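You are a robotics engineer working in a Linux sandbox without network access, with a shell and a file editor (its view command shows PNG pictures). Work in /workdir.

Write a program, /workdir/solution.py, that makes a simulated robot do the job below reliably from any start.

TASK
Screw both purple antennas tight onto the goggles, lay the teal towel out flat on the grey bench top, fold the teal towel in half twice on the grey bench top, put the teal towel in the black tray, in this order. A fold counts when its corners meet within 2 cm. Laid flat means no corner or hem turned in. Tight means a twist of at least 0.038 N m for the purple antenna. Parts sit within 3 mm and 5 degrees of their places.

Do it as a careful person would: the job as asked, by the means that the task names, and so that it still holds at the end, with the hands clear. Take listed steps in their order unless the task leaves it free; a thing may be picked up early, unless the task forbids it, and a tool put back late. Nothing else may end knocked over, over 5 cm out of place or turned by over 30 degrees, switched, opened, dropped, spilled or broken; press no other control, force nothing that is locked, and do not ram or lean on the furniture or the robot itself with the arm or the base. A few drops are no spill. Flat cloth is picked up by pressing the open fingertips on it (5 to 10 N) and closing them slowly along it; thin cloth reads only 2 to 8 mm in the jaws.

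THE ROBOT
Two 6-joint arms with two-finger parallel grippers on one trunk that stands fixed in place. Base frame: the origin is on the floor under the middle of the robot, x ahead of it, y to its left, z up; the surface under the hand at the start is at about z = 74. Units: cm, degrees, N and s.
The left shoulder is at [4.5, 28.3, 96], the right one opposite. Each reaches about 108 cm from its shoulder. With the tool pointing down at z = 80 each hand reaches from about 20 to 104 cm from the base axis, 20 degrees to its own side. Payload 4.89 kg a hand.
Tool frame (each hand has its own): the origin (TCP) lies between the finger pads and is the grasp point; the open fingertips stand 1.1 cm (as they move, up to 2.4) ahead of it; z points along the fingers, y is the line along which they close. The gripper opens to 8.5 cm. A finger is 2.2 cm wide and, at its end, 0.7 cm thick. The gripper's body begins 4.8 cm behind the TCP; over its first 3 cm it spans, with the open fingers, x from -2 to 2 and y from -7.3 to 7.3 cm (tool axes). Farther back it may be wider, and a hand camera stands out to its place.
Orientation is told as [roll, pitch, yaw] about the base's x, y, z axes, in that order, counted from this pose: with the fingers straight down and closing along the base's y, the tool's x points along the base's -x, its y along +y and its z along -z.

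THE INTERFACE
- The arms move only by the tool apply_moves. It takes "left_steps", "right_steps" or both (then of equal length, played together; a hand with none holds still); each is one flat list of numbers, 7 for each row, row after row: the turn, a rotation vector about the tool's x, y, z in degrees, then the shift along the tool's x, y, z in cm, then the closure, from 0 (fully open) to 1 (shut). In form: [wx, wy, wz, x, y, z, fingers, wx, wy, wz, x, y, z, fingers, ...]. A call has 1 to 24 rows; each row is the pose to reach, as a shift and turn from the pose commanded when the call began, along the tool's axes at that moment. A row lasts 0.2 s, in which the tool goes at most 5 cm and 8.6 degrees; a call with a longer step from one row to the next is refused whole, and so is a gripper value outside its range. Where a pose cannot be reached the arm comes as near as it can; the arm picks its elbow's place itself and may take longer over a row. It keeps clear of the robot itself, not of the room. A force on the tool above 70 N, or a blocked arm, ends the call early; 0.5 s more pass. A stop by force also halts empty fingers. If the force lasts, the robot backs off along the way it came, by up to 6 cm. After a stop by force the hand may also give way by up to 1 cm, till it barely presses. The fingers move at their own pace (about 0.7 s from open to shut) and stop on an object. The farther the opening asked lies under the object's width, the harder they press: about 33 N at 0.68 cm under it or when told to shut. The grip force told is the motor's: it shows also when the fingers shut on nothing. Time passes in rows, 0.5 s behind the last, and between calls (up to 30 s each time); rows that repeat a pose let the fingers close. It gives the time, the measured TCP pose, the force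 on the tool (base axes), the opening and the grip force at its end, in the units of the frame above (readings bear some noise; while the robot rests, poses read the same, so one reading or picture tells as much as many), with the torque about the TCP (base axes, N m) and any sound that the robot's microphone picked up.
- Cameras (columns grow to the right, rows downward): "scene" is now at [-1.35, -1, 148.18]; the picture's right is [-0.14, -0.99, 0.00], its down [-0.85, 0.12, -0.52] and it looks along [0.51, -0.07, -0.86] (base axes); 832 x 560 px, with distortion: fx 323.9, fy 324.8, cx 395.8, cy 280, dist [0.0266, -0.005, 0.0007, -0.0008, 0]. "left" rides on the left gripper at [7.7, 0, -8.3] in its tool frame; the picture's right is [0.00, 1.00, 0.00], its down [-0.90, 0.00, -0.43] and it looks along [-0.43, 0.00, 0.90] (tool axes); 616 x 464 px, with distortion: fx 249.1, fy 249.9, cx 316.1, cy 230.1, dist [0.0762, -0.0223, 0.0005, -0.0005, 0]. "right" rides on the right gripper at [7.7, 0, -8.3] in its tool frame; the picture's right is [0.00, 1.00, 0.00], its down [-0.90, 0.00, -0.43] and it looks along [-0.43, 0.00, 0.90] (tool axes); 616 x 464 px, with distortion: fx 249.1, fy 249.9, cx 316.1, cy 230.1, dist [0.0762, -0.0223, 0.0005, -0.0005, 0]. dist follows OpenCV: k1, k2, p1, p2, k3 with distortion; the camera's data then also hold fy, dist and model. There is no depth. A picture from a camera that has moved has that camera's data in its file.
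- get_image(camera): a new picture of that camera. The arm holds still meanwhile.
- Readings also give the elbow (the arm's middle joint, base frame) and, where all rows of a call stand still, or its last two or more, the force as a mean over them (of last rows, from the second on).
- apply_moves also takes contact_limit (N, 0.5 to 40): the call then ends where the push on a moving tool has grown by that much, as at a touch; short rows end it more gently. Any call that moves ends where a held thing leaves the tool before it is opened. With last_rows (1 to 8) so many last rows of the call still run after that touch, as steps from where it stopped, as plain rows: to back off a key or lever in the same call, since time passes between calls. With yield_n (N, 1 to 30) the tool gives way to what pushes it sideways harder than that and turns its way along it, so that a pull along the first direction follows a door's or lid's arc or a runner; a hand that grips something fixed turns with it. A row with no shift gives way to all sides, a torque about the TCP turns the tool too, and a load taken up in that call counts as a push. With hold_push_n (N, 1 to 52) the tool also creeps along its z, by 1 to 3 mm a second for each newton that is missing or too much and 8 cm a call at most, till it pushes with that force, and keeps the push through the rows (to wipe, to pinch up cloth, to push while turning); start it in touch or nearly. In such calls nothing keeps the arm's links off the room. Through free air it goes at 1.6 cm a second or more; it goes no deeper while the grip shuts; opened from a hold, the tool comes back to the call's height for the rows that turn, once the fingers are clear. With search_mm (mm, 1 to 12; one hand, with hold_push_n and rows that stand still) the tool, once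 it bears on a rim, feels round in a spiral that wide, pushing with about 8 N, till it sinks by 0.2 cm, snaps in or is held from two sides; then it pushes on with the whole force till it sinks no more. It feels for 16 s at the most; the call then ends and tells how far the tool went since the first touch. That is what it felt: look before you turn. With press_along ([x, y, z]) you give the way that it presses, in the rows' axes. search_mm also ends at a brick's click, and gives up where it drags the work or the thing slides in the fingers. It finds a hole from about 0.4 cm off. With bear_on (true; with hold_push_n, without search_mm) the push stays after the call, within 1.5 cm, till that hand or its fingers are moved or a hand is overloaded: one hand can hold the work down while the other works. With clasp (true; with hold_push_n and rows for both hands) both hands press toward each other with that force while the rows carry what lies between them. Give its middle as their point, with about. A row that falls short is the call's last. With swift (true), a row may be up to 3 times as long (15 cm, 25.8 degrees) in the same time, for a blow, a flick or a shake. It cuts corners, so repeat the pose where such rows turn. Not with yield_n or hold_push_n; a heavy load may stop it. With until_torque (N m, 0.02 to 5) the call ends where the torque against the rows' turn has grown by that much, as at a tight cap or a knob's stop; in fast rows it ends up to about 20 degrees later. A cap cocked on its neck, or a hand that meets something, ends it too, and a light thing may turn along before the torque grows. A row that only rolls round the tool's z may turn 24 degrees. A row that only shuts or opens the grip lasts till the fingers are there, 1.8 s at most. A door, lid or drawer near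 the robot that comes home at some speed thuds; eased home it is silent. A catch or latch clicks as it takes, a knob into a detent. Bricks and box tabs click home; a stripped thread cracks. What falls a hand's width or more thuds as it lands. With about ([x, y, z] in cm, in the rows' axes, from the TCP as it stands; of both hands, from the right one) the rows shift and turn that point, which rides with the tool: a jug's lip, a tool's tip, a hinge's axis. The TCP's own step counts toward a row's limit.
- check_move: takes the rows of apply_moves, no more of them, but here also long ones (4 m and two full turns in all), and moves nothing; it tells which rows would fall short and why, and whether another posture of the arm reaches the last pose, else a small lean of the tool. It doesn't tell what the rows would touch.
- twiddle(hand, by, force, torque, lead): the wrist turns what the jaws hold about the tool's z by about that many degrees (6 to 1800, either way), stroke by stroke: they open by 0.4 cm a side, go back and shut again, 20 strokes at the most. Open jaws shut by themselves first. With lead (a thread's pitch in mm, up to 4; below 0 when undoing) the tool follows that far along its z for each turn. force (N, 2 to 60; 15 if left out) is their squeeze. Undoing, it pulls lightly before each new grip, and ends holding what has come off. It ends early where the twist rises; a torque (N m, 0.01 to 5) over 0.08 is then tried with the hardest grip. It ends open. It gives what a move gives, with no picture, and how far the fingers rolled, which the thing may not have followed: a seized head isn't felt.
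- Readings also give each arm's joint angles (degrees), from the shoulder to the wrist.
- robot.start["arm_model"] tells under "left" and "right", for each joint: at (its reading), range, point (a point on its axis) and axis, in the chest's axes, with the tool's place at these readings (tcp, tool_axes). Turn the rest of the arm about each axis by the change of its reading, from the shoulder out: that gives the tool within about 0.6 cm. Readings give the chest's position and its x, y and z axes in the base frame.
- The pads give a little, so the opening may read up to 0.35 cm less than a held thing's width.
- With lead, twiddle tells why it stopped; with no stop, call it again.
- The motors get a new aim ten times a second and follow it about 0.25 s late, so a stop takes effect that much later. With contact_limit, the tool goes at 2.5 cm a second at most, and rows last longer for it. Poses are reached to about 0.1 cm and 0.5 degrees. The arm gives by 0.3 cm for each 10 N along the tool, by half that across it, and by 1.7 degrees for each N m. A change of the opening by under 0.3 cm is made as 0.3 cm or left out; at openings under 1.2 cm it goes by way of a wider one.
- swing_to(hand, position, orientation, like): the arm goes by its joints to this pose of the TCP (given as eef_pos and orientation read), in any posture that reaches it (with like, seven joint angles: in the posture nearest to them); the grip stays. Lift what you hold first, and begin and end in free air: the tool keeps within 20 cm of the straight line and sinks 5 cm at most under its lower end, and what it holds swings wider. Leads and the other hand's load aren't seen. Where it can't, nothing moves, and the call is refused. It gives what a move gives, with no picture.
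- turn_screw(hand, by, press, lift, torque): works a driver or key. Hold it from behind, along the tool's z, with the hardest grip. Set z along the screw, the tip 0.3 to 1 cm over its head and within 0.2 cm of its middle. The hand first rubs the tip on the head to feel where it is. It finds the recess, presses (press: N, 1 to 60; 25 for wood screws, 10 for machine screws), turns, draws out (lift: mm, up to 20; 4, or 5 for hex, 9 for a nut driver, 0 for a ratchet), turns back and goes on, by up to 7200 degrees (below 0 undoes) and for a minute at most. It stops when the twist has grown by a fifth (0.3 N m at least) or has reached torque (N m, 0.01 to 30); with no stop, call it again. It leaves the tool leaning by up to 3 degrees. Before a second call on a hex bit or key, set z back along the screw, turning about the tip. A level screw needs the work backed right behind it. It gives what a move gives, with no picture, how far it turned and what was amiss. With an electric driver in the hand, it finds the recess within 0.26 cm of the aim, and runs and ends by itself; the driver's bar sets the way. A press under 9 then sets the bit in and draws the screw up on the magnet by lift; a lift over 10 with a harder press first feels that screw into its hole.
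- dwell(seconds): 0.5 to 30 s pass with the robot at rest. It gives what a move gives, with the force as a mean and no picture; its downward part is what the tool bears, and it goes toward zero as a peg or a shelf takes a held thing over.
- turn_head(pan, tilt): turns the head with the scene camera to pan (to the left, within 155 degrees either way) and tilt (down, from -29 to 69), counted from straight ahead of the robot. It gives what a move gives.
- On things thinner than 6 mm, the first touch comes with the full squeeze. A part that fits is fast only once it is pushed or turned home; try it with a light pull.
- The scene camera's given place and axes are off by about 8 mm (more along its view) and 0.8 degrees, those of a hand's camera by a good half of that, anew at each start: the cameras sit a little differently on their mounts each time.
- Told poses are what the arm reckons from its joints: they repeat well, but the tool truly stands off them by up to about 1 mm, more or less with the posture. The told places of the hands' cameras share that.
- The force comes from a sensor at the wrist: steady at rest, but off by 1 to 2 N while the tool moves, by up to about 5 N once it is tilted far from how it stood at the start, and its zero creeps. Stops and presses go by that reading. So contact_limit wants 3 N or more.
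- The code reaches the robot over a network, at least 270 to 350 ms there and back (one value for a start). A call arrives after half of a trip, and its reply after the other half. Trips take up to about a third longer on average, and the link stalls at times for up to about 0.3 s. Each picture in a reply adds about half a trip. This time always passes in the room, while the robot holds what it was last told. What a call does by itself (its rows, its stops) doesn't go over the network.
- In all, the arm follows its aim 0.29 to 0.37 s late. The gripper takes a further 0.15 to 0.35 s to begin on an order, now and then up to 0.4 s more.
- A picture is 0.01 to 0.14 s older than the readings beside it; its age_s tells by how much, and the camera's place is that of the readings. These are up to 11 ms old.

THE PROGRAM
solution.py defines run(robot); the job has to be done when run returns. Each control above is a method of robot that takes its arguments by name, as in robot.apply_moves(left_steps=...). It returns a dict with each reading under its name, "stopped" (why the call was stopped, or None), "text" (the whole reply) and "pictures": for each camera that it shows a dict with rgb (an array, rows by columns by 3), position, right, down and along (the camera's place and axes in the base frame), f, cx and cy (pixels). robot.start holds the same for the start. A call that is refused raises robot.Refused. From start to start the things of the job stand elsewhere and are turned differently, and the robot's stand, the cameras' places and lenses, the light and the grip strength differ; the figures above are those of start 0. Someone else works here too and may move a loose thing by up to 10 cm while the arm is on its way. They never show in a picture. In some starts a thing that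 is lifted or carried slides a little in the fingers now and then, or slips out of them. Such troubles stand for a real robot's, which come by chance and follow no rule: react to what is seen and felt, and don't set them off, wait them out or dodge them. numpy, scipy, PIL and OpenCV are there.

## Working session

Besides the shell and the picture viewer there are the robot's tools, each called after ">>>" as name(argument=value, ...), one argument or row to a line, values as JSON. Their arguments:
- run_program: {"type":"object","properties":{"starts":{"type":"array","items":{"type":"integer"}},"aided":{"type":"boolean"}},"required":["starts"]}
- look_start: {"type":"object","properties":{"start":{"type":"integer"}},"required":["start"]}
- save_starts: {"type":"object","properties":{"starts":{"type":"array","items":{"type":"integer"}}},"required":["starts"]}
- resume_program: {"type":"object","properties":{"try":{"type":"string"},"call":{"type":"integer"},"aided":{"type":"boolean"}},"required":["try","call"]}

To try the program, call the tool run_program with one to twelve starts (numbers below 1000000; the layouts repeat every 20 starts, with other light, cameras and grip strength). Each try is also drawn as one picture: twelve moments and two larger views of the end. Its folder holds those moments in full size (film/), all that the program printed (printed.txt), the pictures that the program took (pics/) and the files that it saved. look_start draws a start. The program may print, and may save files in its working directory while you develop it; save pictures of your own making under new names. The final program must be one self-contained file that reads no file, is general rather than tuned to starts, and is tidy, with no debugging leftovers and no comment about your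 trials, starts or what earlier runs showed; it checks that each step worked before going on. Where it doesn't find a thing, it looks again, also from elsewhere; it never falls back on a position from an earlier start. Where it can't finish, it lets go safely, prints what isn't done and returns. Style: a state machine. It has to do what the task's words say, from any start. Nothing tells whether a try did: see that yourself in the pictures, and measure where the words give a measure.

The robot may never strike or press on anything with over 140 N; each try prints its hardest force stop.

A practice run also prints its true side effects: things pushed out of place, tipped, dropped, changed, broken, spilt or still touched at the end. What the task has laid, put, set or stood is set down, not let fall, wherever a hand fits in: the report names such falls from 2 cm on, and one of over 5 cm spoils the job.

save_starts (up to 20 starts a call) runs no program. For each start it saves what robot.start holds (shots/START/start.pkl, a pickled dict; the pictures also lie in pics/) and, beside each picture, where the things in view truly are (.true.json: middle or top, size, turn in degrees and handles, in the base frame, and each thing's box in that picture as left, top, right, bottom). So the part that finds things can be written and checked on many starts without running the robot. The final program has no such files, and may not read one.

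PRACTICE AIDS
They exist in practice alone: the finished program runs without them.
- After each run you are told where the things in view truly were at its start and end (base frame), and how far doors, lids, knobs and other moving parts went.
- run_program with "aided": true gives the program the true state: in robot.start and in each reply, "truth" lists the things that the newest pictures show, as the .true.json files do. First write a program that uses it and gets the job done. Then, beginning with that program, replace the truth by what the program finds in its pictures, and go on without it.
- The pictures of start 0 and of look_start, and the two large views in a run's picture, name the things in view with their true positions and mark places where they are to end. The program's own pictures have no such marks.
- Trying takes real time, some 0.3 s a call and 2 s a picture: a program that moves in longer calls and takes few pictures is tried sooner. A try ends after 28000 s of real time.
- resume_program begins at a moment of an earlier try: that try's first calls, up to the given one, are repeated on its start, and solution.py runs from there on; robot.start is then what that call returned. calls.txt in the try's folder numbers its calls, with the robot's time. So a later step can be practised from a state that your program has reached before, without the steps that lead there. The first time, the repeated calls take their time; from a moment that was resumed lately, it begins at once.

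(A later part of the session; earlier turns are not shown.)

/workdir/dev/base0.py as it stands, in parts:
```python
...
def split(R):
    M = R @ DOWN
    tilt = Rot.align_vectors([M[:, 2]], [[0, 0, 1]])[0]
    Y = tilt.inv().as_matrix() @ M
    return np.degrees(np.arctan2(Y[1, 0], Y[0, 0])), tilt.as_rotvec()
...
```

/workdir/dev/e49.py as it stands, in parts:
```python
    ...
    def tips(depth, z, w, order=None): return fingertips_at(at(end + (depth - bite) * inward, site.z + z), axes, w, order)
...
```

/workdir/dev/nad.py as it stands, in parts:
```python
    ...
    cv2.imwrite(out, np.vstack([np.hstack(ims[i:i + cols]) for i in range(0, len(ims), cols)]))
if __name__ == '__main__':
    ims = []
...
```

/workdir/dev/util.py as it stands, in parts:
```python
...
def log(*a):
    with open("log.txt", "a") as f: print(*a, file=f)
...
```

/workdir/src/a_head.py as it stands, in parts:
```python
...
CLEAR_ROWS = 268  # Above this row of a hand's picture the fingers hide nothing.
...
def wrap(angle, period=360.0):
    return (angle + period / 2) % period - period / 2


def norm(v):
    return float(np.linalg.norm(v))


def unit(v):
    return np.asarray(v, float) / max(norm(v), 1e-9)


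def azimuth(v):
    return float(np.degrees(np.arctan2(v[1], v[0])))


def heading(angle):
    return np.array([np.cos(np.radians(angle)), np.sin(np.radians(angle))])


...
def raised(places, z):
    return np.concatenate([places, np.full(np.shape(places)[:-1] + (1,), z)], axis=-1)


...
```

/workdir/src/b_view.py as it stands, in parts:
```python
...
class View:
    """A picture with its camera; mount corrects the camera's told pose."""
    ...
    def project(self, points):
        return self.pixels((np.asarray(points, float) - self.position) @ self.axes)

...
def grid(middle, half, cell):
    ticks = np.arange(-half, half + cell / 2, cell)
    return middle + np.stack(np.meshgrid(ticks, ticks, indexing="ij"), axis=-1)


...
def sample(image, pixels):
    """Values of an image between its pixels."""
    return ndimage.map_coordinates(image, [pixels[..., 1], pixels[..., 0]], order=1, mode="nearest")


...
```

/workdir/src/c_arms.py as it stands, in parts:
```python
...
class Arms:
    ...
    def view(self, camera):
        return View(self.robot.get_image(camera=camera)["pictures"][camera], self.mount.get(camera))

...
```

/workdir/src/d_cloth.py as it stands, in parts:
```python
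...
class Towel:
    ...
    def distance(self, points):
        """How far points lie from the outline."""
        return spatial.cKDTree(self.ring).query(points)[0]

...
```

```bash
cd /workdir; for d in runs/072_start*; do echo $d; grep -E "^(RING|SETBACK|BROKEN|  views|Trace)" $d/log.txt | cut -c1-140 | paste - - | cut -c1-170; done; grep -E "^(STATE|SETBACK|TAUT|SEEN|PQ)" runs/072_start216/log.txt | cut -c1-170; grep -E "^STOP the arm" runs/072_start219/log.txt | cut -c1-1000
```

```text
runs/072_start208
RING bench C(-0.3 -0.8 0.3) D(0.1 0.1 1.1) B(-0.6 -1.2 1.7) A(-0.3 -0.7 2.2) max 1.5 (0.26, 77.6) F 0.6	  views 15 t 374.5
RING fake0 C(-1.5 0.5 0.3) D(-1.3 0.7 1.4) B(-0.9 -0.1 3.3) A(-0.2 -0.0 3.9) max 1.4 (0.23, 78.9) F 0.4	  views 15 t 474.4
RING tray1 C(-1.7 -0.6 1.4) D(0.8 1.8 0.8) B(1.7 1.4 2.3) A(2.1 0.7 3.7) max 4.0 (0.22, 79.6) F 0.6	  views 13 t 564.0
runs/072_start209
RING bench C(-0.4 -0.4 0.3) D(0.2 -0.2 1.0) B(0.2 -0.7 1.5) A(-1.2 -0.9 2.1) max 1.6 (0.26, 77.4) F 1.1	  views 15 t 295.1
RING fake0 C(-0.6 1.6 0.3) D(0.5 1.8 1.7) B(0.1 1.2 1.8) A(-0.8 1.1 2.3) max 1.5 (0.24, 78.0) F 1.0	  views 15 t 413.8
RING tray1 C(1.0 1.6 0.7) D(1.8 1.3 2.3) B(1.5 0.6 2.2) A(0.5 0.5 2.6) max 1.6 (0.24, 78.6) F 1.3	  views 13 t 508.8
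runs/072_start210
RING bench C(-0.6 -0.5 0.3) D(-0.1 -0.3 0.9) B(0.6 -0.4 1.3) A(-0.2 0.1 2.1) max 1.2 (0.28, 77.4) F 0.5	  views 15 t 296.2
RING fake0 C(-1.5 1.6 0.3) D(-0.6 1.4 0.7) B(-0.2 1.3 1.1) A(-0.0 1.6 1.8) max 1.5 (0.24, 78.2) F 0.4	  views 15 t 415.4
RING tray1 C(-1.1 1.1 0.9) D(0.0 0.7 2.2) B(0.7 1.4 2.8) A(0.2 0.6 4.2) max 1.8 (0.22, 79.9) F 0.6	  views 15 t 513.5
runs/072_start211
RING bench C(0.2 -0.1 0.7) D(-0.0 0.9 1.0) B(-0.4 -0.2 1.2) A(-1.7 0.1 2.2) max 1.8 (0.27, 77.8) F 0.3	  views 15 t 273.9
RING fake0 C(-0.2 1.5 0.7) D(-0.5 2.2 1.1) B(-1.3 1.7 1.0) A(-1.1 2.1 3.7) max 1.1 (0.22, 78.5) F 0.3	  views 15 t 375.3
RING fake1 C(-0.8 -0.4 0.6) D(-0.5 0.7 0.9) B(-0.7 0.2 1.1) A(-1.2 0.0 3.4) max 1.2 (0.21, 78.8) F 0.8	  views 15 t 476.8
RING tray2 C(-0.7 -0.8 1.3) D(-0.3 0.7 1.2) B(-0.2 0.1 1.6) A(-0.9 0.2 3.2) max 1.6 (0.22, 79.1) F 0.5	  views 15 t 577.0
runs/072_start212
RING bench C(-0.3 -0.6 0.3) D(0.2 -0.3 0.7) B(0.3 -0.8 1.4) A(0.1 -0.4 2.0) max 0.6 (0.26, 77.6) F 0.4	  views 15 t 352.1
RING fake0 C(-0.2 1.1 0.3) D(0.6 1.9 0.6) B(0.5 1.8 1.7) A(0.5 1.7 2.3) max 1.1 (0.23, 78.2) F 0.9	  views 15 t 469.5
RING tray1 C(1.0 0.9 0.7) D(1.0 1.9 1.8) B(0.8 1.3 2.7) A(0.9 1.4 3.3) max 1.0 (0.24, 78.6) F 0.6	  views 11 t 554.3
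runs/072_start213
RING bench C(-0.6 -0.6 0.3) D(-0.0 -0.3 0.8) B(-0.0 -0.4 1.6) A(-2.1 0.1 2.2) max 2.1 (0.26, 77.8) F 1.7	  views 15 t 321.1
RING fake0 C(-0.6 0.9 0.3) D(0.3 1.2 0.7) B(0.6 1.5 1.7) A(-0.9 2.1 2.5) max 1.7 (0.24, 78.3) F 1.5	  views 15 t 436.5
RING tray1 C(-0.6 0.2 0.7) D(0.7 1.1 0.9) B(1.3 1.5 1.7) A(0.9 1.8 2.8) max 2.3 (0.24, 78.4) F 1.2	  views 13 t 527.4
runs/072_start214
RING bench C(-0.2 0.5 0.3) D(0.1 -0.6 0.7) B(0.4 -1.6 1.0) A(0.4 0.8 2.9) max 2.4 (0.27, 79.2) F 0.3	  views 15 t 378.5
RING fake0 C(-0.6 1.7 0.3) D(-0.1 1.2 0.8) B(0.6 0.8 1.2) A(0.6 2.1 2.3) max 1.5 (0.23, 78.1) F 0.4	  views 15 t 483.4
RING tray1 C(0.2 1.4 1.1) D(-0.5 0.4 2.7) B(0.4 0.1 3.8) A(0.2 1.1 5.4) max 1.3 (0.22, 79.4) F 0.7	  views 15 t 585.1
runs/072_start215
RING bench C(-0.1 -0.6 0.6) D(0.3 -0.0 0.9) B(0.5 -0.0 1.5) A(-0.0 -1.0 1.7) max 1.1 (0.27, 77.9) F 0.9	  views 15 t 287.8
RING fake0 C(-0.4 2.1 0.3) D(-0.2 1.9 0.9) B(0.3 2.4 1.2) A(0.2 1.6 1.5) max 0.8 (0.24, 78.1) F 0.7	  views 15 t 405.4
RING tray1 C(-0.2 1.8 0.7) D(-0.5 0.4 1.5) B(-0.3 0.8 2.0) A(-0.1 0.7 2.5) max 1.4 (0.25, 78.5) F 0.6	  views 12 t 495.1
runs/072_start216
runs/072_start217
RING bench C(-0.8 -0.5 0.3) D(-0.0 -0.2 0.6) B(0.2 -0.7 1.9) A(-0.5 -0.3 2.3) max 1.0 (0.26, 77.5) F 0.5	  views 15 t 317.3
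RING fake0 C(-1.1 1.0 0.3) D(-0.4 1.3 0.4) B(-0.1 1.1 1.5) A(-0.3 0.8 2.1) max 1.0 (0.24, 78.4) F 0.5	  views 15 t 419.9
RING tray1 C(-2.3 0.7 0.7) D(-1.9 0.2 1.1) B(-1.2 0.3 1.9) A(-1.0 0.4 2.4) max 1.3 (0.23, 79.7) F 0.5	  views 14 t 512.0
runs/072_start218
SETBACK a move was stopped: stopped in row 16 (left hand): the held thing left the tool; the commanded pose is now the measured one t 38.2 [	RING bench C(-0.7 -0.9 0.3) D
  views 15 t 441.2	RING tray0 C(-1.2 0.2 1.7) D(-1.2 -0.3 2.5) B(-0.0 1.4 2.3) A(-1.2 2.0 4.4) max 2.3 (0.24, 78.7) F 0.4
  views 15 t 542.4	
runs/072_start219
SETBACK a move was stopped: the arm fell short t 187.3 [82.31, 52.61, 86.86] [0.0, 0.0, -45.2] F [-0.7, 0.2, -0.1] w 2.56 gf 0.0  t 187.3 [8	SETBACK a move was stopped: t
RING bench C(-0.2 -0.8 0.4) D(-0.1 -0.3 1.0) B(0.1 -0.5 1.6) A(-0.4 -1.0 1.8) max 0.8 (0.26, 77.6) F 0.6	  views 15 t 419.4
RING tray0 C(0.1 1.3 1.8) D(0.5 1.8 1.9) B(0.2 1.0 2.9) A(0.0 0.7 3.6) max 1.2 (0.24, 78.4) F 0.8	  views 15 t 509.5
STATE prepare t 1
STATE inspect t 12
SEEN 0 [15.8 18.2 13.4 22.8] stray 2.8 cut [0.9 2.7 2.7 0. ] creased 52.2 area 279 []
STATE spread t 17
PQ left 0 2 ang 80 w 0.45 along -2.0 lat -0.1 z -2.2 t 33.6
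PQ right 0 1 ang 82 w 0.40 along -1.4 lat -0.0 z -0.8 t 61.9
TAUT 48.1 -> 51.5 [-0.2  0.2  0.2  0.4] [0.4, 0.35]
STATE inspect t 78
SEEN 0 [25.3 40.1 18.8 51.8] stray 9.5 cut [ 0.3  2.6 12.7  0.3] creased 43.9 area 748 [1.0]
STATE spread t 82
PQ right 0 1 ang 97 w 0.29 along 0.8 lat -0.0 z -0.7 t 101.5
PQ left 0 1 ang 55 w 0.24 along 0.5 lat 0.0 z -0.3 t 101.5
TAUT 42.4 -> 43.7 [0.3 0.4 0.1 0.6] [0.24, 0.29]
STATE inspect t 130
SEEN 0 [29.6 42.2 29.4 43.6] stray 0.9 cut [1.  0.1 0.2 1.1] creased 2.7 area 1268 [1.0, 1.0]
STATE fold_once t 135
PQ left 0 1 ang 90 w 0.56 along 0.2 lat 0.1 z -0.5 t 153.9
PQ right 0 1 ang 90 w 0.00 along 1.4 lat 0.3 z -2.2 t 153.9
PQ right 1 1 ang 90 w 0.51 along -2.1 lat 0.1 z -2.7 t 172.5
TAUT 40.3 -> 40.2 [0.9 2.2] [0.32, 0.51]
STATE inspect t 204
SEEN 0 [43.5 28.1 41.6 29. ] stray 2.1 cut [1.3 1.2 0.  0.4] creased 4.3 area 1221 [0.82, 0.6]
STATE spread t 207
PQ left 0 1 ang 90 w 0.24 along 1.1 lat 0.0 z -2.2 t 224.3
PQ right 0 1 ang 90 w 0.45 along -1.4 lat 0.0 z -1.3 t 224.3
TAUT 41.8 -> 42.7 [-0.   0.4  0.6  1.6] [0.24, 0.45]
STATE inspect t 257
SEEN 0 [28.2 43.2 30.3 41.8] stray 1.5 cut [0.3 1.  1.3 0.2] creased 3.8 area 1243 [1.0, 1.0]
STATE fold_once t 260
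PQ left 0 1 ang 90 w 0.24 along -0.2 lat -0.0 z -2.2 t 276.7
PQ right 0 1 ang 90 w 0.56 along -1.0 lat 0.0 z -0.5 t 276.7
TAUT 40.3 -> 40.7 [0.1 0.4 1.2] [0.24, 0.56]
STATE inspect t 304
SEEN 0 [44.  27.1 39.8 30. ] stray 3.3 cut [1.6 1.5 0.1 0.1] creased 19.3 area 1192 [0.6]
STATE spread t 308
STOP the arm fell short t: 186.2 | left_eef_pos: [82.28, 52.74, 85.16] | left_orientation: [0.0, 0.0, -45.2] | left_ft_force: [-0.3, 0.1, 0.0] | left_torque: [-0.03, -0.06, -0.02] | left_gripper_width: 2.56 | left_grasp_force: 0.0 | left_joint angles: [-18.0, 45.4, 0.0, 69.4, 114.8, 90.0, -63.2] | left_elbow: [35.0, 50.69, 125.79] | right_eef_pos: [81.66, 13.91, 83.93] | right_orientation: [-1.5, -5.0, 46.0] | right_ft_force: [-0.3, -0.3, 0.4] | right_torque: [0.04, -0.06, -0.01] | right_gripper_width: 2.52 | right_grasp_force: 0.0 | right_joint angles: [28.3, 81.6, 0.0, 1.1, 88.0, 89.9, -17.6] | right_elbow: [42.7, -21.49, 102.18] | right hand out of reach, approached as far as the arm can: row 3 (row 3: joint 3 at its end (1 is at the shoulder); short by 1.2 cm and 0.0 degrees) | left joints allow a turn about the tool's z of: [110.0, -230.0] | right joints allow a turn about the tool's z of: [190.0, -150.0] | chest position: [-0.01, 0.0, 96.0] | che
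STOP the arm fell short t: 187.3 | left_eef_pos: [82.31, 52.61, 86.86] | left_orientation: [0.0, 0.0, -45.2] | left_ft_force: [-0.7, 0.2, -0.1] | left_torque: [-0.03, -0.11, -0.02] | left_gripper_width: 2.56 | left_grasp_force: 0.0 | left_joint angles: [-17.9, 44.4, 0.0, 68.5, 112.9, 90.0, -63.2] | left_elbow: [34.52, 50.49, 126.41] | right_eef_pos: [81.61, 13.86, 85.08] | right_orientation: [-1.6, -5.3, 46.0] | right_ft_force: [-0.4, -0.9, -0.1] | right_torque: [0.12, -0.09, 0.01] | right_gripper_width: 2.52 | right_grasp_force: 0.0 | right_joint angles: [28.2, 80.9, 0.0, 1.2, 87.5, 89.9, -17.7] | right_elbow: [42.61, -21.47, 102.69] | right hand out of reach, approached as far as the arm can: row 1 (row 1: joint 3 at its end (1 is at the shoulder); short by 1.3 cm and 0.0 degrees) | left joints allow a turn about the tool's z of: [110.0, -230.0] | right joints allow a turn about the tool's z of: [190.0, -150.0] | chest position: [0.0, 0.0, 96.0] | ch
STOP the arm fell short t: 193.5 | left_eef_pos: [82.27, 52.72, 95.0] | left_orientation: [0.0, 0.0, -45.2] | left_ft_force: [0.1, 0.2, -0.5] | left_torque: [-0.04, 0.02, -0.02] | left_gripper_width: 5.04 | left_grasp_force: 0.2 | left_joint angles: [-18.0, 40.7, 0.0, 62.6, 103.3, 90.0, -63.3] | left_elbow: [32.6, 49.88, 128.21] | right_eef_pos: [81.44, 13.71, 87.26] | right_orientation: [-1.6, -5.5, 46.0] | right_ft_force: [0.2, -0.3, 0.7] | right_torque: [0.05, 0.02, 0.0] | right_gripper_width: 5.04 | right_grasp_force: 0.0 | right_joint angles: [28.2, 79.3, 0.0, 1.3, 86.3, 89.9, -17.7] | right_elbow: [42.5, -21.68, 103.89] | right hand out of reach, approached as far as the arm can: row 1 (row 1: joint 3 at its end (1 is at the shoulder); short by 1.2 cm and 0.0 degrees) | right joints allow a turn about the tool's z of: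 [190.0, -150.0] | chest position: [-0.01, 0.0, 96.0] | chest axes: [[1.0, 0.0, 0.0001], [0.0, 1.0, 0.0], [-0.0001, 0.0, 1.0]] | he
STOP the arm fell short t: 262.1 | left_eef_pos: [82.24, 51.91, 85.09] | left_orientation: [-0.2, 0.2, -47.7] | left_ft_force: [0.3, 0.3, -0.3] | left_torque: [-0.05, 0.06, -0.01] | left_gripper_width: 2.48 | left_grasp_force: 0.1 | left_joint angles: [-17.4, 45.4, 0.0, 69.4, 114.6, 90.1, -65.1] | left_elbow: [35.09, 50.4, 125.81] | right_eef_pos: [81.46, 14.31, 84.06] | right_orientation: [-1.4, -5.3, 44.5] | right_ft_force: [-0.6, -0.4, 0.4] | right_torque: [0.04, -0.11, 0.0] | right_gripper_width: 2.56 | right_grasp_force: 0.1 | right_joint angles: [28.5, 81.6, 0.0, 1.1, 88.2, 89.9, -16.0] | right_elbow: [42.6, -21.3, 102.2] | right hand out of reach, approached as far as the arm can: row 3 (row 3: joint 3 at its end (1 is at the shoulder); short by 1.2 cm and 0.0 degrees) | left joints allow a turn about the tool's z of: [110.0, -240.0] | right joints allow a turn about the tool's z of: [190.0, -150.0] | chest position: [-0.01, 0.0, 96.0] | chest a
STOP the arm fell short t: 263.2 | left_eef_pos: [82.25, 51.88, 86.86] | left_orientation: [-0.2, 0.2, -47.7] | left_ft_force: [0.1, 0.5, 0.2] | left_torque: [-0.07, 0.03, 0.0] | left_gripper_width: 2.48 | left_grasp_force: 0.2 | left_joint angles: [-17.4, 44.4, 0.0, 68.5, 112.6, 90.1, -65.1] | left_elbow: [34.61, 50.19, 126.4] | right_eef_pos: [81.42, 14.25, 84.61] | right_orientation: [-1.7, -5.5, 44.6] | right_ft_force: [-0.1, 0.2, 0.0] | right_torque: [-0.03, -0.04, -0.02] | right_gripper_width: 2.56 | right_grasp_force: 0.0 | right_joint angles: [28.6, 79.3, 0.0, 5.2, 90.2, 90.1, -15.9] | right_elbow: [42.3, -21.4, 103.89] | right hand out of reach, approached as far as the arm can: row 1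 (row 1: joint 3 at its end (1 is at the shoulder); short by 1.8 cm and 0.0 degrees) | left joints allow a turn about the tool's z of: [110.0, -240.0] | right joints allow a turn about the tool's z of: [190.0, -150.0] | chest position: [0.0, 0.0, 96.0] | chest axe
STOP the arm fell short t: 269.2 | left_eef_pos: [82.19, 51.87, 95.04] | left_orientation: [0.1, -0.1, -47.7] | left_ft_force: [0.1, 0.1, -0.6] | left_torque: [-0.04, 0.0, 0.0] | left_gripper_width: 4.96 | left_grasp_force: 0.0 | left_joint angles: [-17.5, 40.3, 0.0, 63.2, 103.7, 89.9, -65.2] | left_elbow: [32.46, 49.58, 128.41] | right_eef_pos: [81.33, 14.14, 86.92] | right_orientation: [-1.7, -5.8, 44.6] | right_ft_force: [-0.2, -0.2, 0.6] | right_torque: [-0.01, -0.01, -0.01] | right_gripper_width: 5.04 | right_grasp_force: 0.0 | right_joint angles: [28.5, 79.6, 0.0, 1.1, 86.8, 90.1, -16.0] | right_elbow: [42.39, -21.4, 103.69] | right hand out of reach, approached as far as the arm can: row 1 (row 1: joint 3 at its end (1 is at the shoulder); short by 1.2 cm and 0.0 degrees) | right joints allow a turn about the tool's z of: [190.0, -150.0] | chest position: [-0.01, 0.0, 96.0] | chest axes: [[1.0, 0.0, 0.0001], [0.0, 1.0, 0.0], [-0.0001, 0.0, 1.0
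```

```bash
cd /workdir; cat > dev/ringlib.py <<'E'
import sys, glob, pickle, numpy as np, cv2
sys.path.insert(0, "/workdir")
src = "".join(open(f).read() for f in sorted(glob.glob("/workdir/src/[a-e]_*.py")))
exec(src)
def load(f):
    d = pickle.load(open(f, "rb"))
    d["V"] = [View(dict(v["pic"], rgb=cv2.imdecode(v["png"], 1)), d["mount"]) for v in d["views"]]
    d["st"] = [v["st"] for v in d["views"]]
    return d
E
cat > dev/ringshow.py <<'E'
exec(open("/workdir/dev/ringlib.py").read())
rows = []
for f in sys.argv[2:]:
    d = load(f); ims = []
    for v, st in zip(d["V"], d["st"]):
        px = v.project(d["corners"]); c = px.mean(axis=0); s, h = 4, 40
        M = np.array([[s, 0, s * (h - c[0])], [0, s, s * (h - c[1])]])
        im = cv2.warpAffine(v.rgb[..., ::-1].copy(), M, (2 * h * s, 2 * h * s), flags=cv2.INTER_CUBIC)
        for p, k in zip(px, np.argsort(np.argsort(d["corners"][:, 2]))):
            cv2.circle(im, tuple(np.round((p - c + h) * s).astype(int)), 3, [(0, 0, 255), (0, 255, 255), (255, 0, 255), (255, 255, 255)][k], -1)
        cv2.putText(im, "%s r%d" % (st, c[1]), (3, 14), 0, 0.5, (0, 255, 255), 1); ims.append(im)
    while len(ims) % 5: ims.append(ims[0] * 0)
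    rows += [np.hstack(ims[i:i + 5]) for i in range(0, len(ims), 5)]
cv2.imwrite(sys.argv[1], np.vstack(rows))
E
python3 dev/ringshow.py v/t.png runs/072_start213/ring3.pkl; python3 dev/ringshow.py v/u.png runs/072_start213/ring1.pkl; grep -h "^mount" runs/072_start*/log.txt
```

```text
mount left [0.48 0.28 0.14 0.09 0.06 0.23] 0.5666666666666667
mount right [-0.05  0.43  1.11 -0.02  0.03  0.22] 0.6
mount left [ 0.4   0.13 -0.14  0.07  0.04  0.49] 0.55
mount right [0.43 0.27 0.88 0.03 0.04 0.35] 0.6
mount left [ 0.06  0.49  1.3   0.   -0.01 -0.02] 0.6
mount right [0.55 0.34 0.11 0.04 0.06 0.26] 0.55
mount left [-0.06  0.06 -0.68  0.07  0.01 -0.06] 0.5666666666666667
mount right [-0.12  0.4   0.48  0.    0.1   0.05] 0.5833333333333334
mount left [ 0.26  0.21 -0.58  0.1   0.05  0.46] 0.55
mount right [ 0.18  0.39  0.02  0.04  0.02 -0.56] 0.6
mount left [ 0.  0. -0. -0.  0. -0.] 0.43333333333333335
mount right [ 0.14 -0.26  1.52  0.06 -0.05 -0.51] 0.6
mount left [ 0.05  0.17 -0.5   0.09  0.01  0.12] 0.6166666666666667
mount right [ 0.78  0.06  0.11  0.08 -0.    0.3 ] 0.6166666666666667
mount left [0.35 0.14 0.45 0.04 0.08 0.36] 0.6
mount right [-0.21  0.26 -0.04  0.11 -0.01  0.13] 0.5166666666666667
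mount left [-0.11  0.4  -0.61  0.07 -0.    0.07] 0.6333333333333333
mount right [-0.36 -0.45 -0.83  0.14  0.    0.04] 0.5666666666666667
mount left [ 0.39  0.28  0.18  0.03 -0.03  0.12] 0.5833333333333334
mount right [-0.56  0.17  0.81  0.04  0.07  0.01] 0.6
mount left [-0.58  0.35 -0.6   0.05 -0.01  0.07] 0.5833333333333334
mount right [ 0.05 -0.05  0.27  0.07  0.09  0.39] 0.55
mount left [ 0.21  0.34  0.44  0.07  0.09 -0.11] 0.5833333333333334
mount right [ 0.17  1.03  0.6  -0.01  0.05  0.21] 0.6
```

View /workdir/v/t.png

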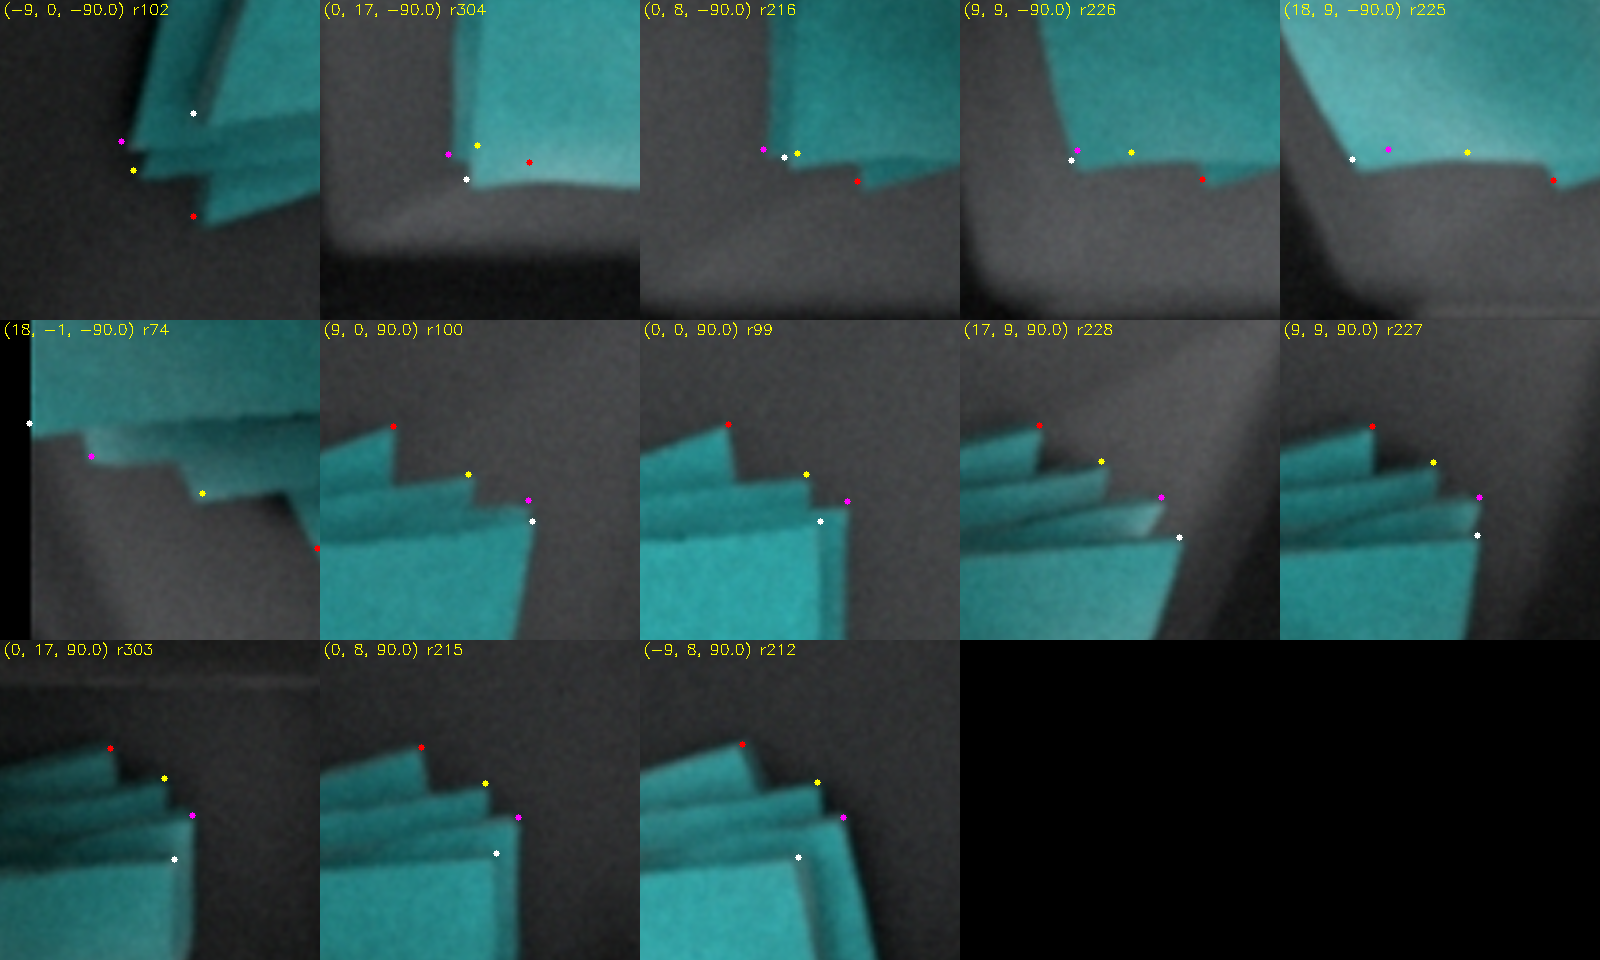

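View /workdir/v/u.png

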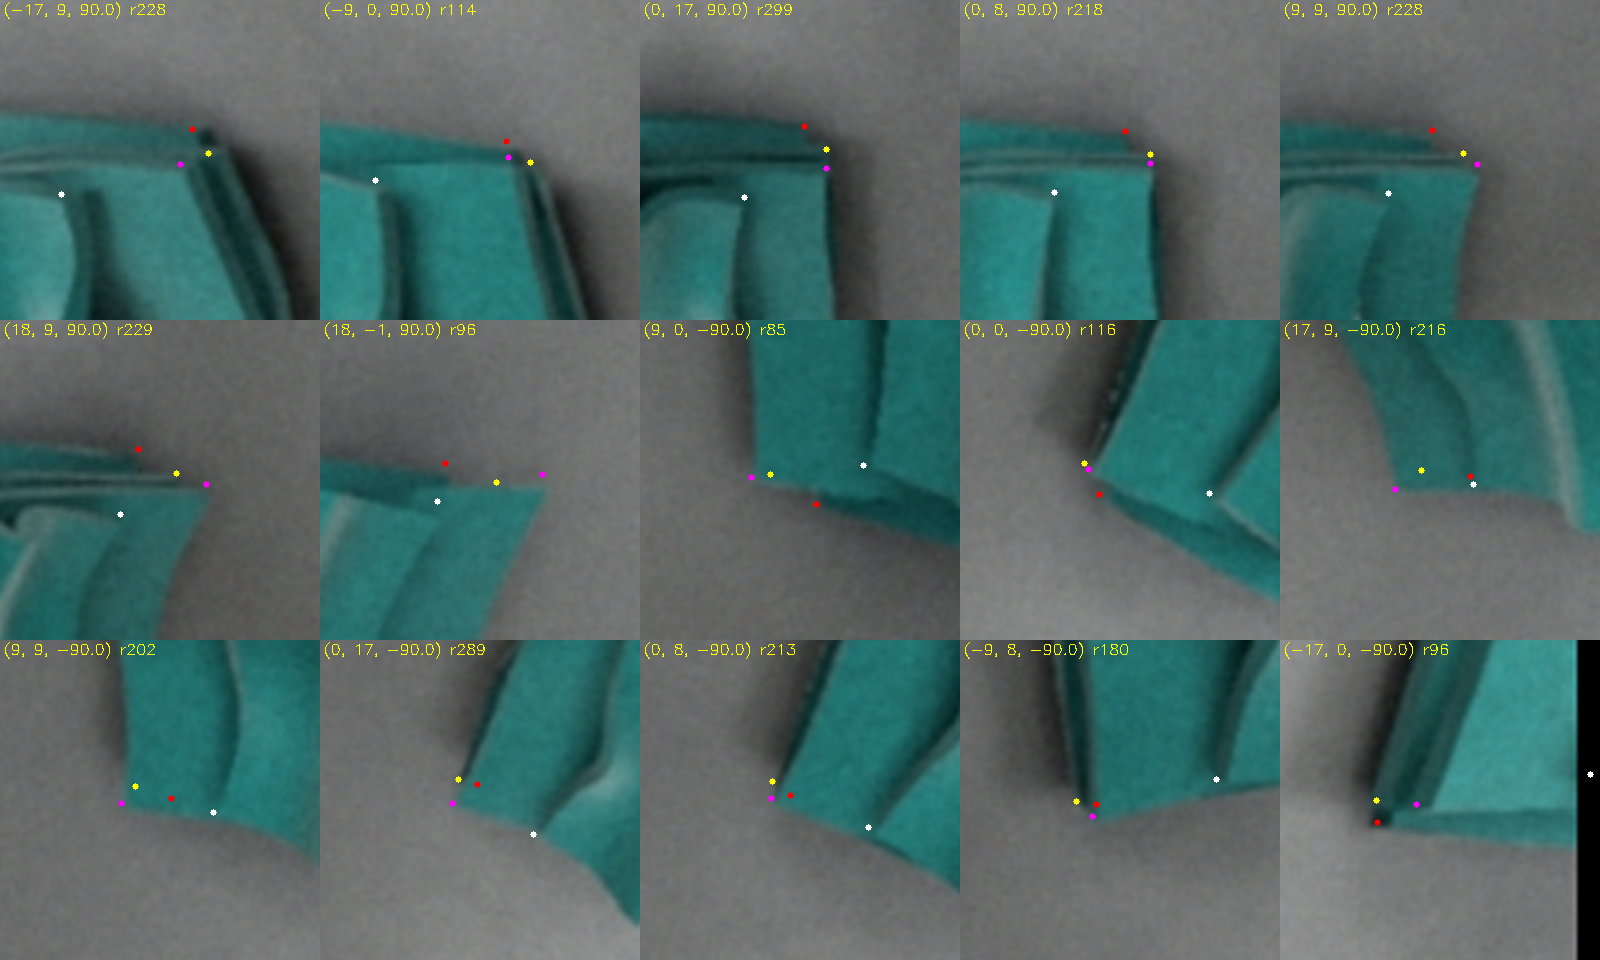

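```bash
cd /workdir; cat > dev/tips.py <<'E'
exec(open("/workdir/dev/ringlib.py").read())
import os
PAR = dict(cell=0.06, floor=12.0, least=0.05, tol=0.14, support=3, r0=0.12, r1=0.7, half=26, out0=62, out1=105, rots=(-24, 0, 24), blur=0.7, front=0.0)
def tips_in(view, tip, way, z, P):
    cell = P["cell"]
    offs = grid(np.zeros(2), 5.5, cell)
    places = tip + offs[..., :1] * way + offs[..., 1:] * heading(azimuth(way) + 90)
    rgb = cv2.GaussianBlur(view.rgb.astype(np.float32), (0, 0), P["blur"])
    base = view.rgb.reshape(-1, 3)
    teal = np.log(np.maximum(rgb[..., 1:].mean(axis=2) - rgb[..., 0], 0) + P["floor"])
    px = view.project(raised(places, z))
    plan = sample(teal, px).astype(np.float32)
    ok = np.all((px > 4) & (px < (611, 400)), axis=-1) & ((px[..., 1] < CLEAR_ROWS) | (np.abs(px[..., 0] - view.lens[0, 2]) < 70))
    k = grid(np.zeros(2), 12 * cell, cell); r, a = np.linalg.norm(k, axis=-1), np.degrees(np.arctan2(k[..., 1], k[..., 0]))
    def wedge(mid, half):
        m = ((r > P["r0"]) & (r < P["r1"]) & (np.abs(wrap(a - mid)) < half)) / np.maximum(r, 0.1) ** P.get("pw", 1)
        return cv2.filter2D(plan, -1, (m / m.sum()).astype(np.float32))
    mid, half = (P["out0"] + P["out1"]) / 2, (P["out1"] - P["out0"]) / 2
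    resp = np.max([wedge(45 + t, P["half"]) - np.maximum(wedge(45 + t - mid, half), wedge(45 + t + mid, half)) for t in P["rots"]], axis=0)
    paint = sample(view.paint("teal").astype(np.float32), px)
    peak = (resp == ndimage.maximum_filter(resp, 7)) & (resp > P["least"]) & ndimage.binary_erosion(ok, iterations=8) & (ndimage.maximum_filter(paint, 9) > 0.5)
    return px[peak], resp[peak]
def stack(d, P, only=90.0):
    z = d["z"] + 2.0
    V = [v for v, st in zip(d["V"], d["st"]) if st[2] == only]
    found = [tips_in(v, d["tip"], d["way"], z, P) for v in V]
    rays = [(i, v.position, unit(r), s) for i, (v, (px, rs)) in enumerate(zip(V, found)) if len(px) for r, s in zip(v.rays(px), rs)]
    idx, O, D, S = (np.array(x) for x in zip(*rays))
    W = np.minimum(S / P.get("sat", 0.15), 1.0)
    N = np.eye(3) - D[:, :, None] * D[:, None, :]; b = np.einsum("nij,nj->ni", N, O)
    i, j = np.nonzero(idx[:, None] < idx[None])
    pts = np.linalg.solve(N[i] + N[j] + 1e-9 * np.eye(3), (b[i] + b[j])[..., None])[..., 0]
    good = (pts[:, 2] > d["z"] - 0.3) & (pts[:, 2] < d["z"] + 7) & (np.linalg.norm(pts[:, :2] - d["tip"], axis=1) < 4.5) & (np.linalg.norm(np.einsum("nij,nj->ni", N[i], pts) - b[i], axis=1) < P["tol"])
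    pts = pts[good]
    miss = np.linalg.norm(np.einsum("nij,pj->pni", N, pts) - b, axis=2)
    votes = W * np.exp(-0.5 * (miss / P["tol"]) ** 2)
    out = []
    for _ in range(6):
        score = sum(votes[:, idx == k].max(axis=1, initial=0) for k in range(len(V)))
        p = int(np.argmax(score)); w = votes[p]
        if score[p] < 1.0: break
        out.append((np.linalg.solve(np.einsum("n,nij->ij", w, N), w @ b), score[p]))
        votes = votes * (miss[p] > P.get("rm", 0.2))
    return out, V, found
def files():
    return sorted(glob.glob("/workdir/runs/07[2-9]_start*/ring*.pkl"))
if __name__ == "__main__":
    for f in files():
        d = load(f); out, V, found = stack(d, PAR)
        c = d["corners"][np.argsort(d["corners"][:, 2])]
        true = spatial.distance.pdist(c[:, :2]).max()
        s = " ".join("%s%.1f(%.1f)" % ("CDBA"[np.argmin(np.linalg.norm(c - p, axis=1))], np.linalg.norm(c - p, axis=1).min(), sc) for p, sc in out)
        sel = np.array([p for p, sc in out[:4] if sc > 2.2])
        print(f[-20:-4].replace("ring", ""), d["tag"], len(V), "true %.1f est %.1f" % (true, spatial.distance.pdist(sel[:, :2]).max() if len(sel) > 1 else 0), s, [len(x[0]) for x in found])
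E
time python3 dev/tips.py
```

```text
2_start208/1 bench 7 true 1.5 est 2.0 B1.8(4.5) C0.3(4.4) A0.4(3.9) B0.2(3.9) B2.6(3.2) A1.4(3.2) [21, 26, 16, 12, 10, 15, 8]
2_start208/2 fake0 7 true 1.4 est 2.6 C0.3(5.5) A0.2(5.1) B2.4(3.1) B2.5(3.0) D3.6(3.0) C1.9(2.6) [16, 14, 12, 9, 10, 13, 7]
2_start208/3 tray1 7 true 4.0 est 5.5 D0.4(5.2) A0.4(4.2) B2.7(3.8) A1.7(3.7) B2.2(3.1) C0.1(3.1) [6, 11, 12, 12, 12, 11, 10]
2_start209/1 bench 7 true 1.6 est 3.3 B0.1(5.6) A1.0(3.7) A1.8(3.3) A0.5(3.2) D1.1(3.1) A2.8(2.8) [12, 16, 13, 15, 12, 6, 7]
2_start209/2 fake0 7 true 1.5 est 1.4 B0.1(5.5) D0.3(4.2) C0.1(3.7) A1.7(3.6) C1.4(3.4) A0.4(2.7) [15, 19, 14, 10, 8, 7, 9]
2_start209/3 tray1 7 true 1.6 est 5.0 D0.1(5.4) B0.3(5.4) A3.6(4.0) A0.4(3.6) A1.5(3.6) A2.3(3.4) [11, 21, 7, 9, 13, 15, 19]
2_start210/1 bench 7 true 1.2 est 2.3 B0.3(6.2) C0.1(4.6) C1.1(4.0) A0.6(4.0) A1.1(3.2) A2.4(3.1) [22, 20, 19, 19, 15, 11, 7]
2_start210/2 fake0 7 true 1.5 est 5.5 B0.2(5.8) A0.5(3.8) A5.3(3.1) D0.9(2.6) A1.9(2.5) C1.6(2.5) [7, 7, 16, 10, 9, 10, 5]
2_start210/3 tray1 7 true 1.8 est 2.2 D0.2(5.1) C0.5(4.3) B0.3(3.7) B0.9(2.8) A0.4(2.7) A2.5(2.4) [9, 9, 13, 7, 10, 8, 3]
2_start211/1 bench 7 true 1.8 est 3.0 C0.3(4.5) A1.1(4.5) A0.3(4.1) D0.6(3.8) D1.9(3.6) A1.7(3.5) [22, 22, 21, 15, 11, 8, 5]
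2_start211/2 fake0 7 true 1.1 est 1.4 C0.2(5.6) A0.3(5.4) D0.3(3.5) B0.7(2.8) A1.5(2.6) A2.7(2.5) [12, 11, 14, 10, 4, 12, 6]
2_start211/3 fake1 7 true 1.2 est 1.5 C0.1(5.0) A0.9(4.4) A1.0(3.1) A0.5(2.8) B2.0(2.6) B0.5(2.5) [16, 22, 16, 12, 5, 5, 6]
2_start211/4 tray2 8 true 1.6 est 2.5 D0.3(6.7) B0.4(5.5) A0.3(3.4) A1.5(3.4) A3.0(3.1) A0.5(3.0) [7, 8, 7, 9, 6, 10, 15, 12]
2_start212/1 bench 7 true 0.6 est 3.2 B0.3(5.4) C0.2(4.3) A1.5(3.9) C2.5(3.9) A0.3(3.7) C1.6(3.2) [16, 11, 16, 15, 12, 9, 9]
2_start212/2 fake0 7 true 1.1 est 4.2 D0.2(5.0) C0.2(4.9) A0.3(3.8) A3.8(3.2) A2.9(2.9) A1.4(2.8) [9, 13, 12, 9, 9, 8, 4]
2_start212/3 tray1 5 true 1.0 est 1.5 C0.1(4.3) A0.4(2.9) B1.0(2.7) D0.4(2.5) C2.1(2.5) A2.0(2.4) [10, 14, 14, 17, 9]
2_start213/1 bench 7 true 2.1 est 2.8 C0.2(5.7) B0.2(4.3) A0.3(3.8) A0.6(3.8) A2.0(3.7) A1.3(3.0) [17, 15, 14, 14, 17, 13, 14]
2_start213/2 fake0 7 true 1.7 est 1.9 D0.2(5.7) C0.1(5.4) B0.3(4.3) A0.6(3.5) A0.9(3.4) A1.1(3.4) [16, 21, 22, 19, 19, 20, 12]
2_start213/3 tray1 7 true 2.3 est 3.8 C0.1(6.2) B0.2(6.1) D0.2(6.0) A2.0(3.3) A0.3(3.2) C1.4(2.8) [8, 12, 13, 17, 15, 12, 17]
2_start214/1 bench 7 true 2.4 est 4.1 B0.2(5.9) A1.5(4.6) C3.4(4.4) A0.9(4.1) A0.4(3.2) A0.7(3.1) [18, 16, 10, 12, 10, 10, 12]
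2_start214/2 fake0 7 true 1.5 est 4.2 B0.2(5.9) A0.5(4.3) C2.2(3.3) A2.9(2.6) A2.3(2.5) A0.3(2.2) [15, 17, 7, 7, 9, 12, 11]
2_start214/3 tray1 8 true 1.3 est 3.0 B0.3(6.1) C0.2(4.1) A0.6(3.1) A2.5(2.9) D4.1(2.9) D0.2(2.9) [8, 8, 15, 14, 12, 10, 10, 9]
2_start215/1 bench 7 true 1.1 est 4.0 A0.2(4.6) C0.5(4.1) B0.2(3.3) A3.2(3.1) A3.6(2.6) B1.9(2.4) [18, 11, 9, 9, 11, 7, 8]
2_start215/2 fake0 7 true 0.8 est 2.4 A0.3(4.3) B2.1(4.1) B0.4(3.2) B1.5(2.6) A2.5(2.0) C0.5(2.0) [5, 7, 6, 8, 7, 4, 11]
2_start215/3 tray1 5 true 1.4 est 4.3 D0.1(3.8) A2.7(2.3) C2.9(2.3) A0.4(2.3) C2.4(2.1) D2.6(2.0) [16, 10, 10, 7, 6]
2_start217/1 bench 7 true 1.0 est 3.4 B0.2(4.6) C0.2(3.9) A2.8(3.4) A1.7(3.3) A0.9(3.2) A3.4(3.1) [21, 18, 26, 18, 22, 16, 10]
2_start217/2 fake0 7 true 1.0 est 2.7 A0.3(4.4) C0.0(4.2) C2.0(3.0) D0.1(2.8) C1.5(2.5) B2.8(2.4) [13, 14, 11, 11, 8, 10, 4]
2_start217/3 tray1 6 true 1.3 est 2.1 B0.3(3.9) A0.3(3.9) D0.1(3.8) B1.9(3.8) A3.3(3.0) C2.6(3.0) [11, 16, 20, 19, 28, 4]
2_start218/1 bench 7 true 2.1 est 3.6 D0.2(6.1) B0.3(4.7) A0.2(4.2) A1.8(4.0) C1.0(3.5) A1.1(3.4) [15, 22, 17, 22, 18, 19, 21]
2_start218/2 tray0 7 true 2.3 est 2.4 B0.2(4.8) B1.8(4.3) D0.1(4.1) A0.1(4.0) A3.1(3.8) A2.4(3.7) [18, 23, 19, 19, 21, 23, 10]
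2_start219/1 bench 7 true 0.8 est 1.6 C0.3(5.1) B0.4(4.4) A0.2(3.8) B1.4(3.2) B2.7(3.0) C1.6(2.6) [17, 11, 10, 5, 11, 10, 6]
2_start219/2 tray0 7 true 1.2 est 1.3 C0.2(5.2) B0.6(4.3) D0.3(3.6) B1.8(2.9) C3.3(2.7) A1.1(2.7) [13, 11, 8, 10, 7, 7, 5]
real	0m16.379s
user	0m16.347s
sys	0m0.191s
```

```bash
cd /workdir; cat > dev/tipshow.py <<'E'
src_ = open("/workdir/dev/tips.py").read().split('if __name__')[0]; exec(src_)
rows = []
for f in sys.argv[2:]:
    d = load(f); out, V, found = stack(d, PAR); ims = []
    for v, (pk, rs) in zip(V, found):
        px = v.project(d["corners"]); c = px.mean(axis=0); s, h = 3, 45
        M = np.array([[s, 0, s * (h - c[0])], [0, s, s * (h - c[1])]])
        im = cv2.warpAffine(v.rgb[..., ::-1].copy(), M, (2 * h * s, 2 * h * s), flags=cv2.INTER_CUBIC)
        im = np.clip(im * 1.5, 0, 255).astype(np.uint8)
        for p in px: cv2.circle(im, tuple(np.round((p - c + h) * s).astype(int)), 2, (255, 255, 255), -1)
        for p, r in zip(pk, rs):
            q = tuple(np.round((p - c + h) * s).astype(int)); cv2.circle(im, q, 2, (0, 0, 255), -1); cv2.putText(im, "%d" % (100 * r), q, 0, 0.35, (0, 255, 255), 1)
        ims.append(im)
    rows.append(np.hstack((ims + [ims[0] * 0] * 6)[:6]))
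cv2.imwrite(sys.argv[1], np.vstack(rows))
E
python3 dev/tipshow.py v/t.png runs/072_start214/ring1.pkl runs/072_start209/ring3.pkl runs/072_start217/ring1.pkl runs/072_start215/ring2.pkl runs/072_start208/ring2.pkl
```

```text
(no output)
```

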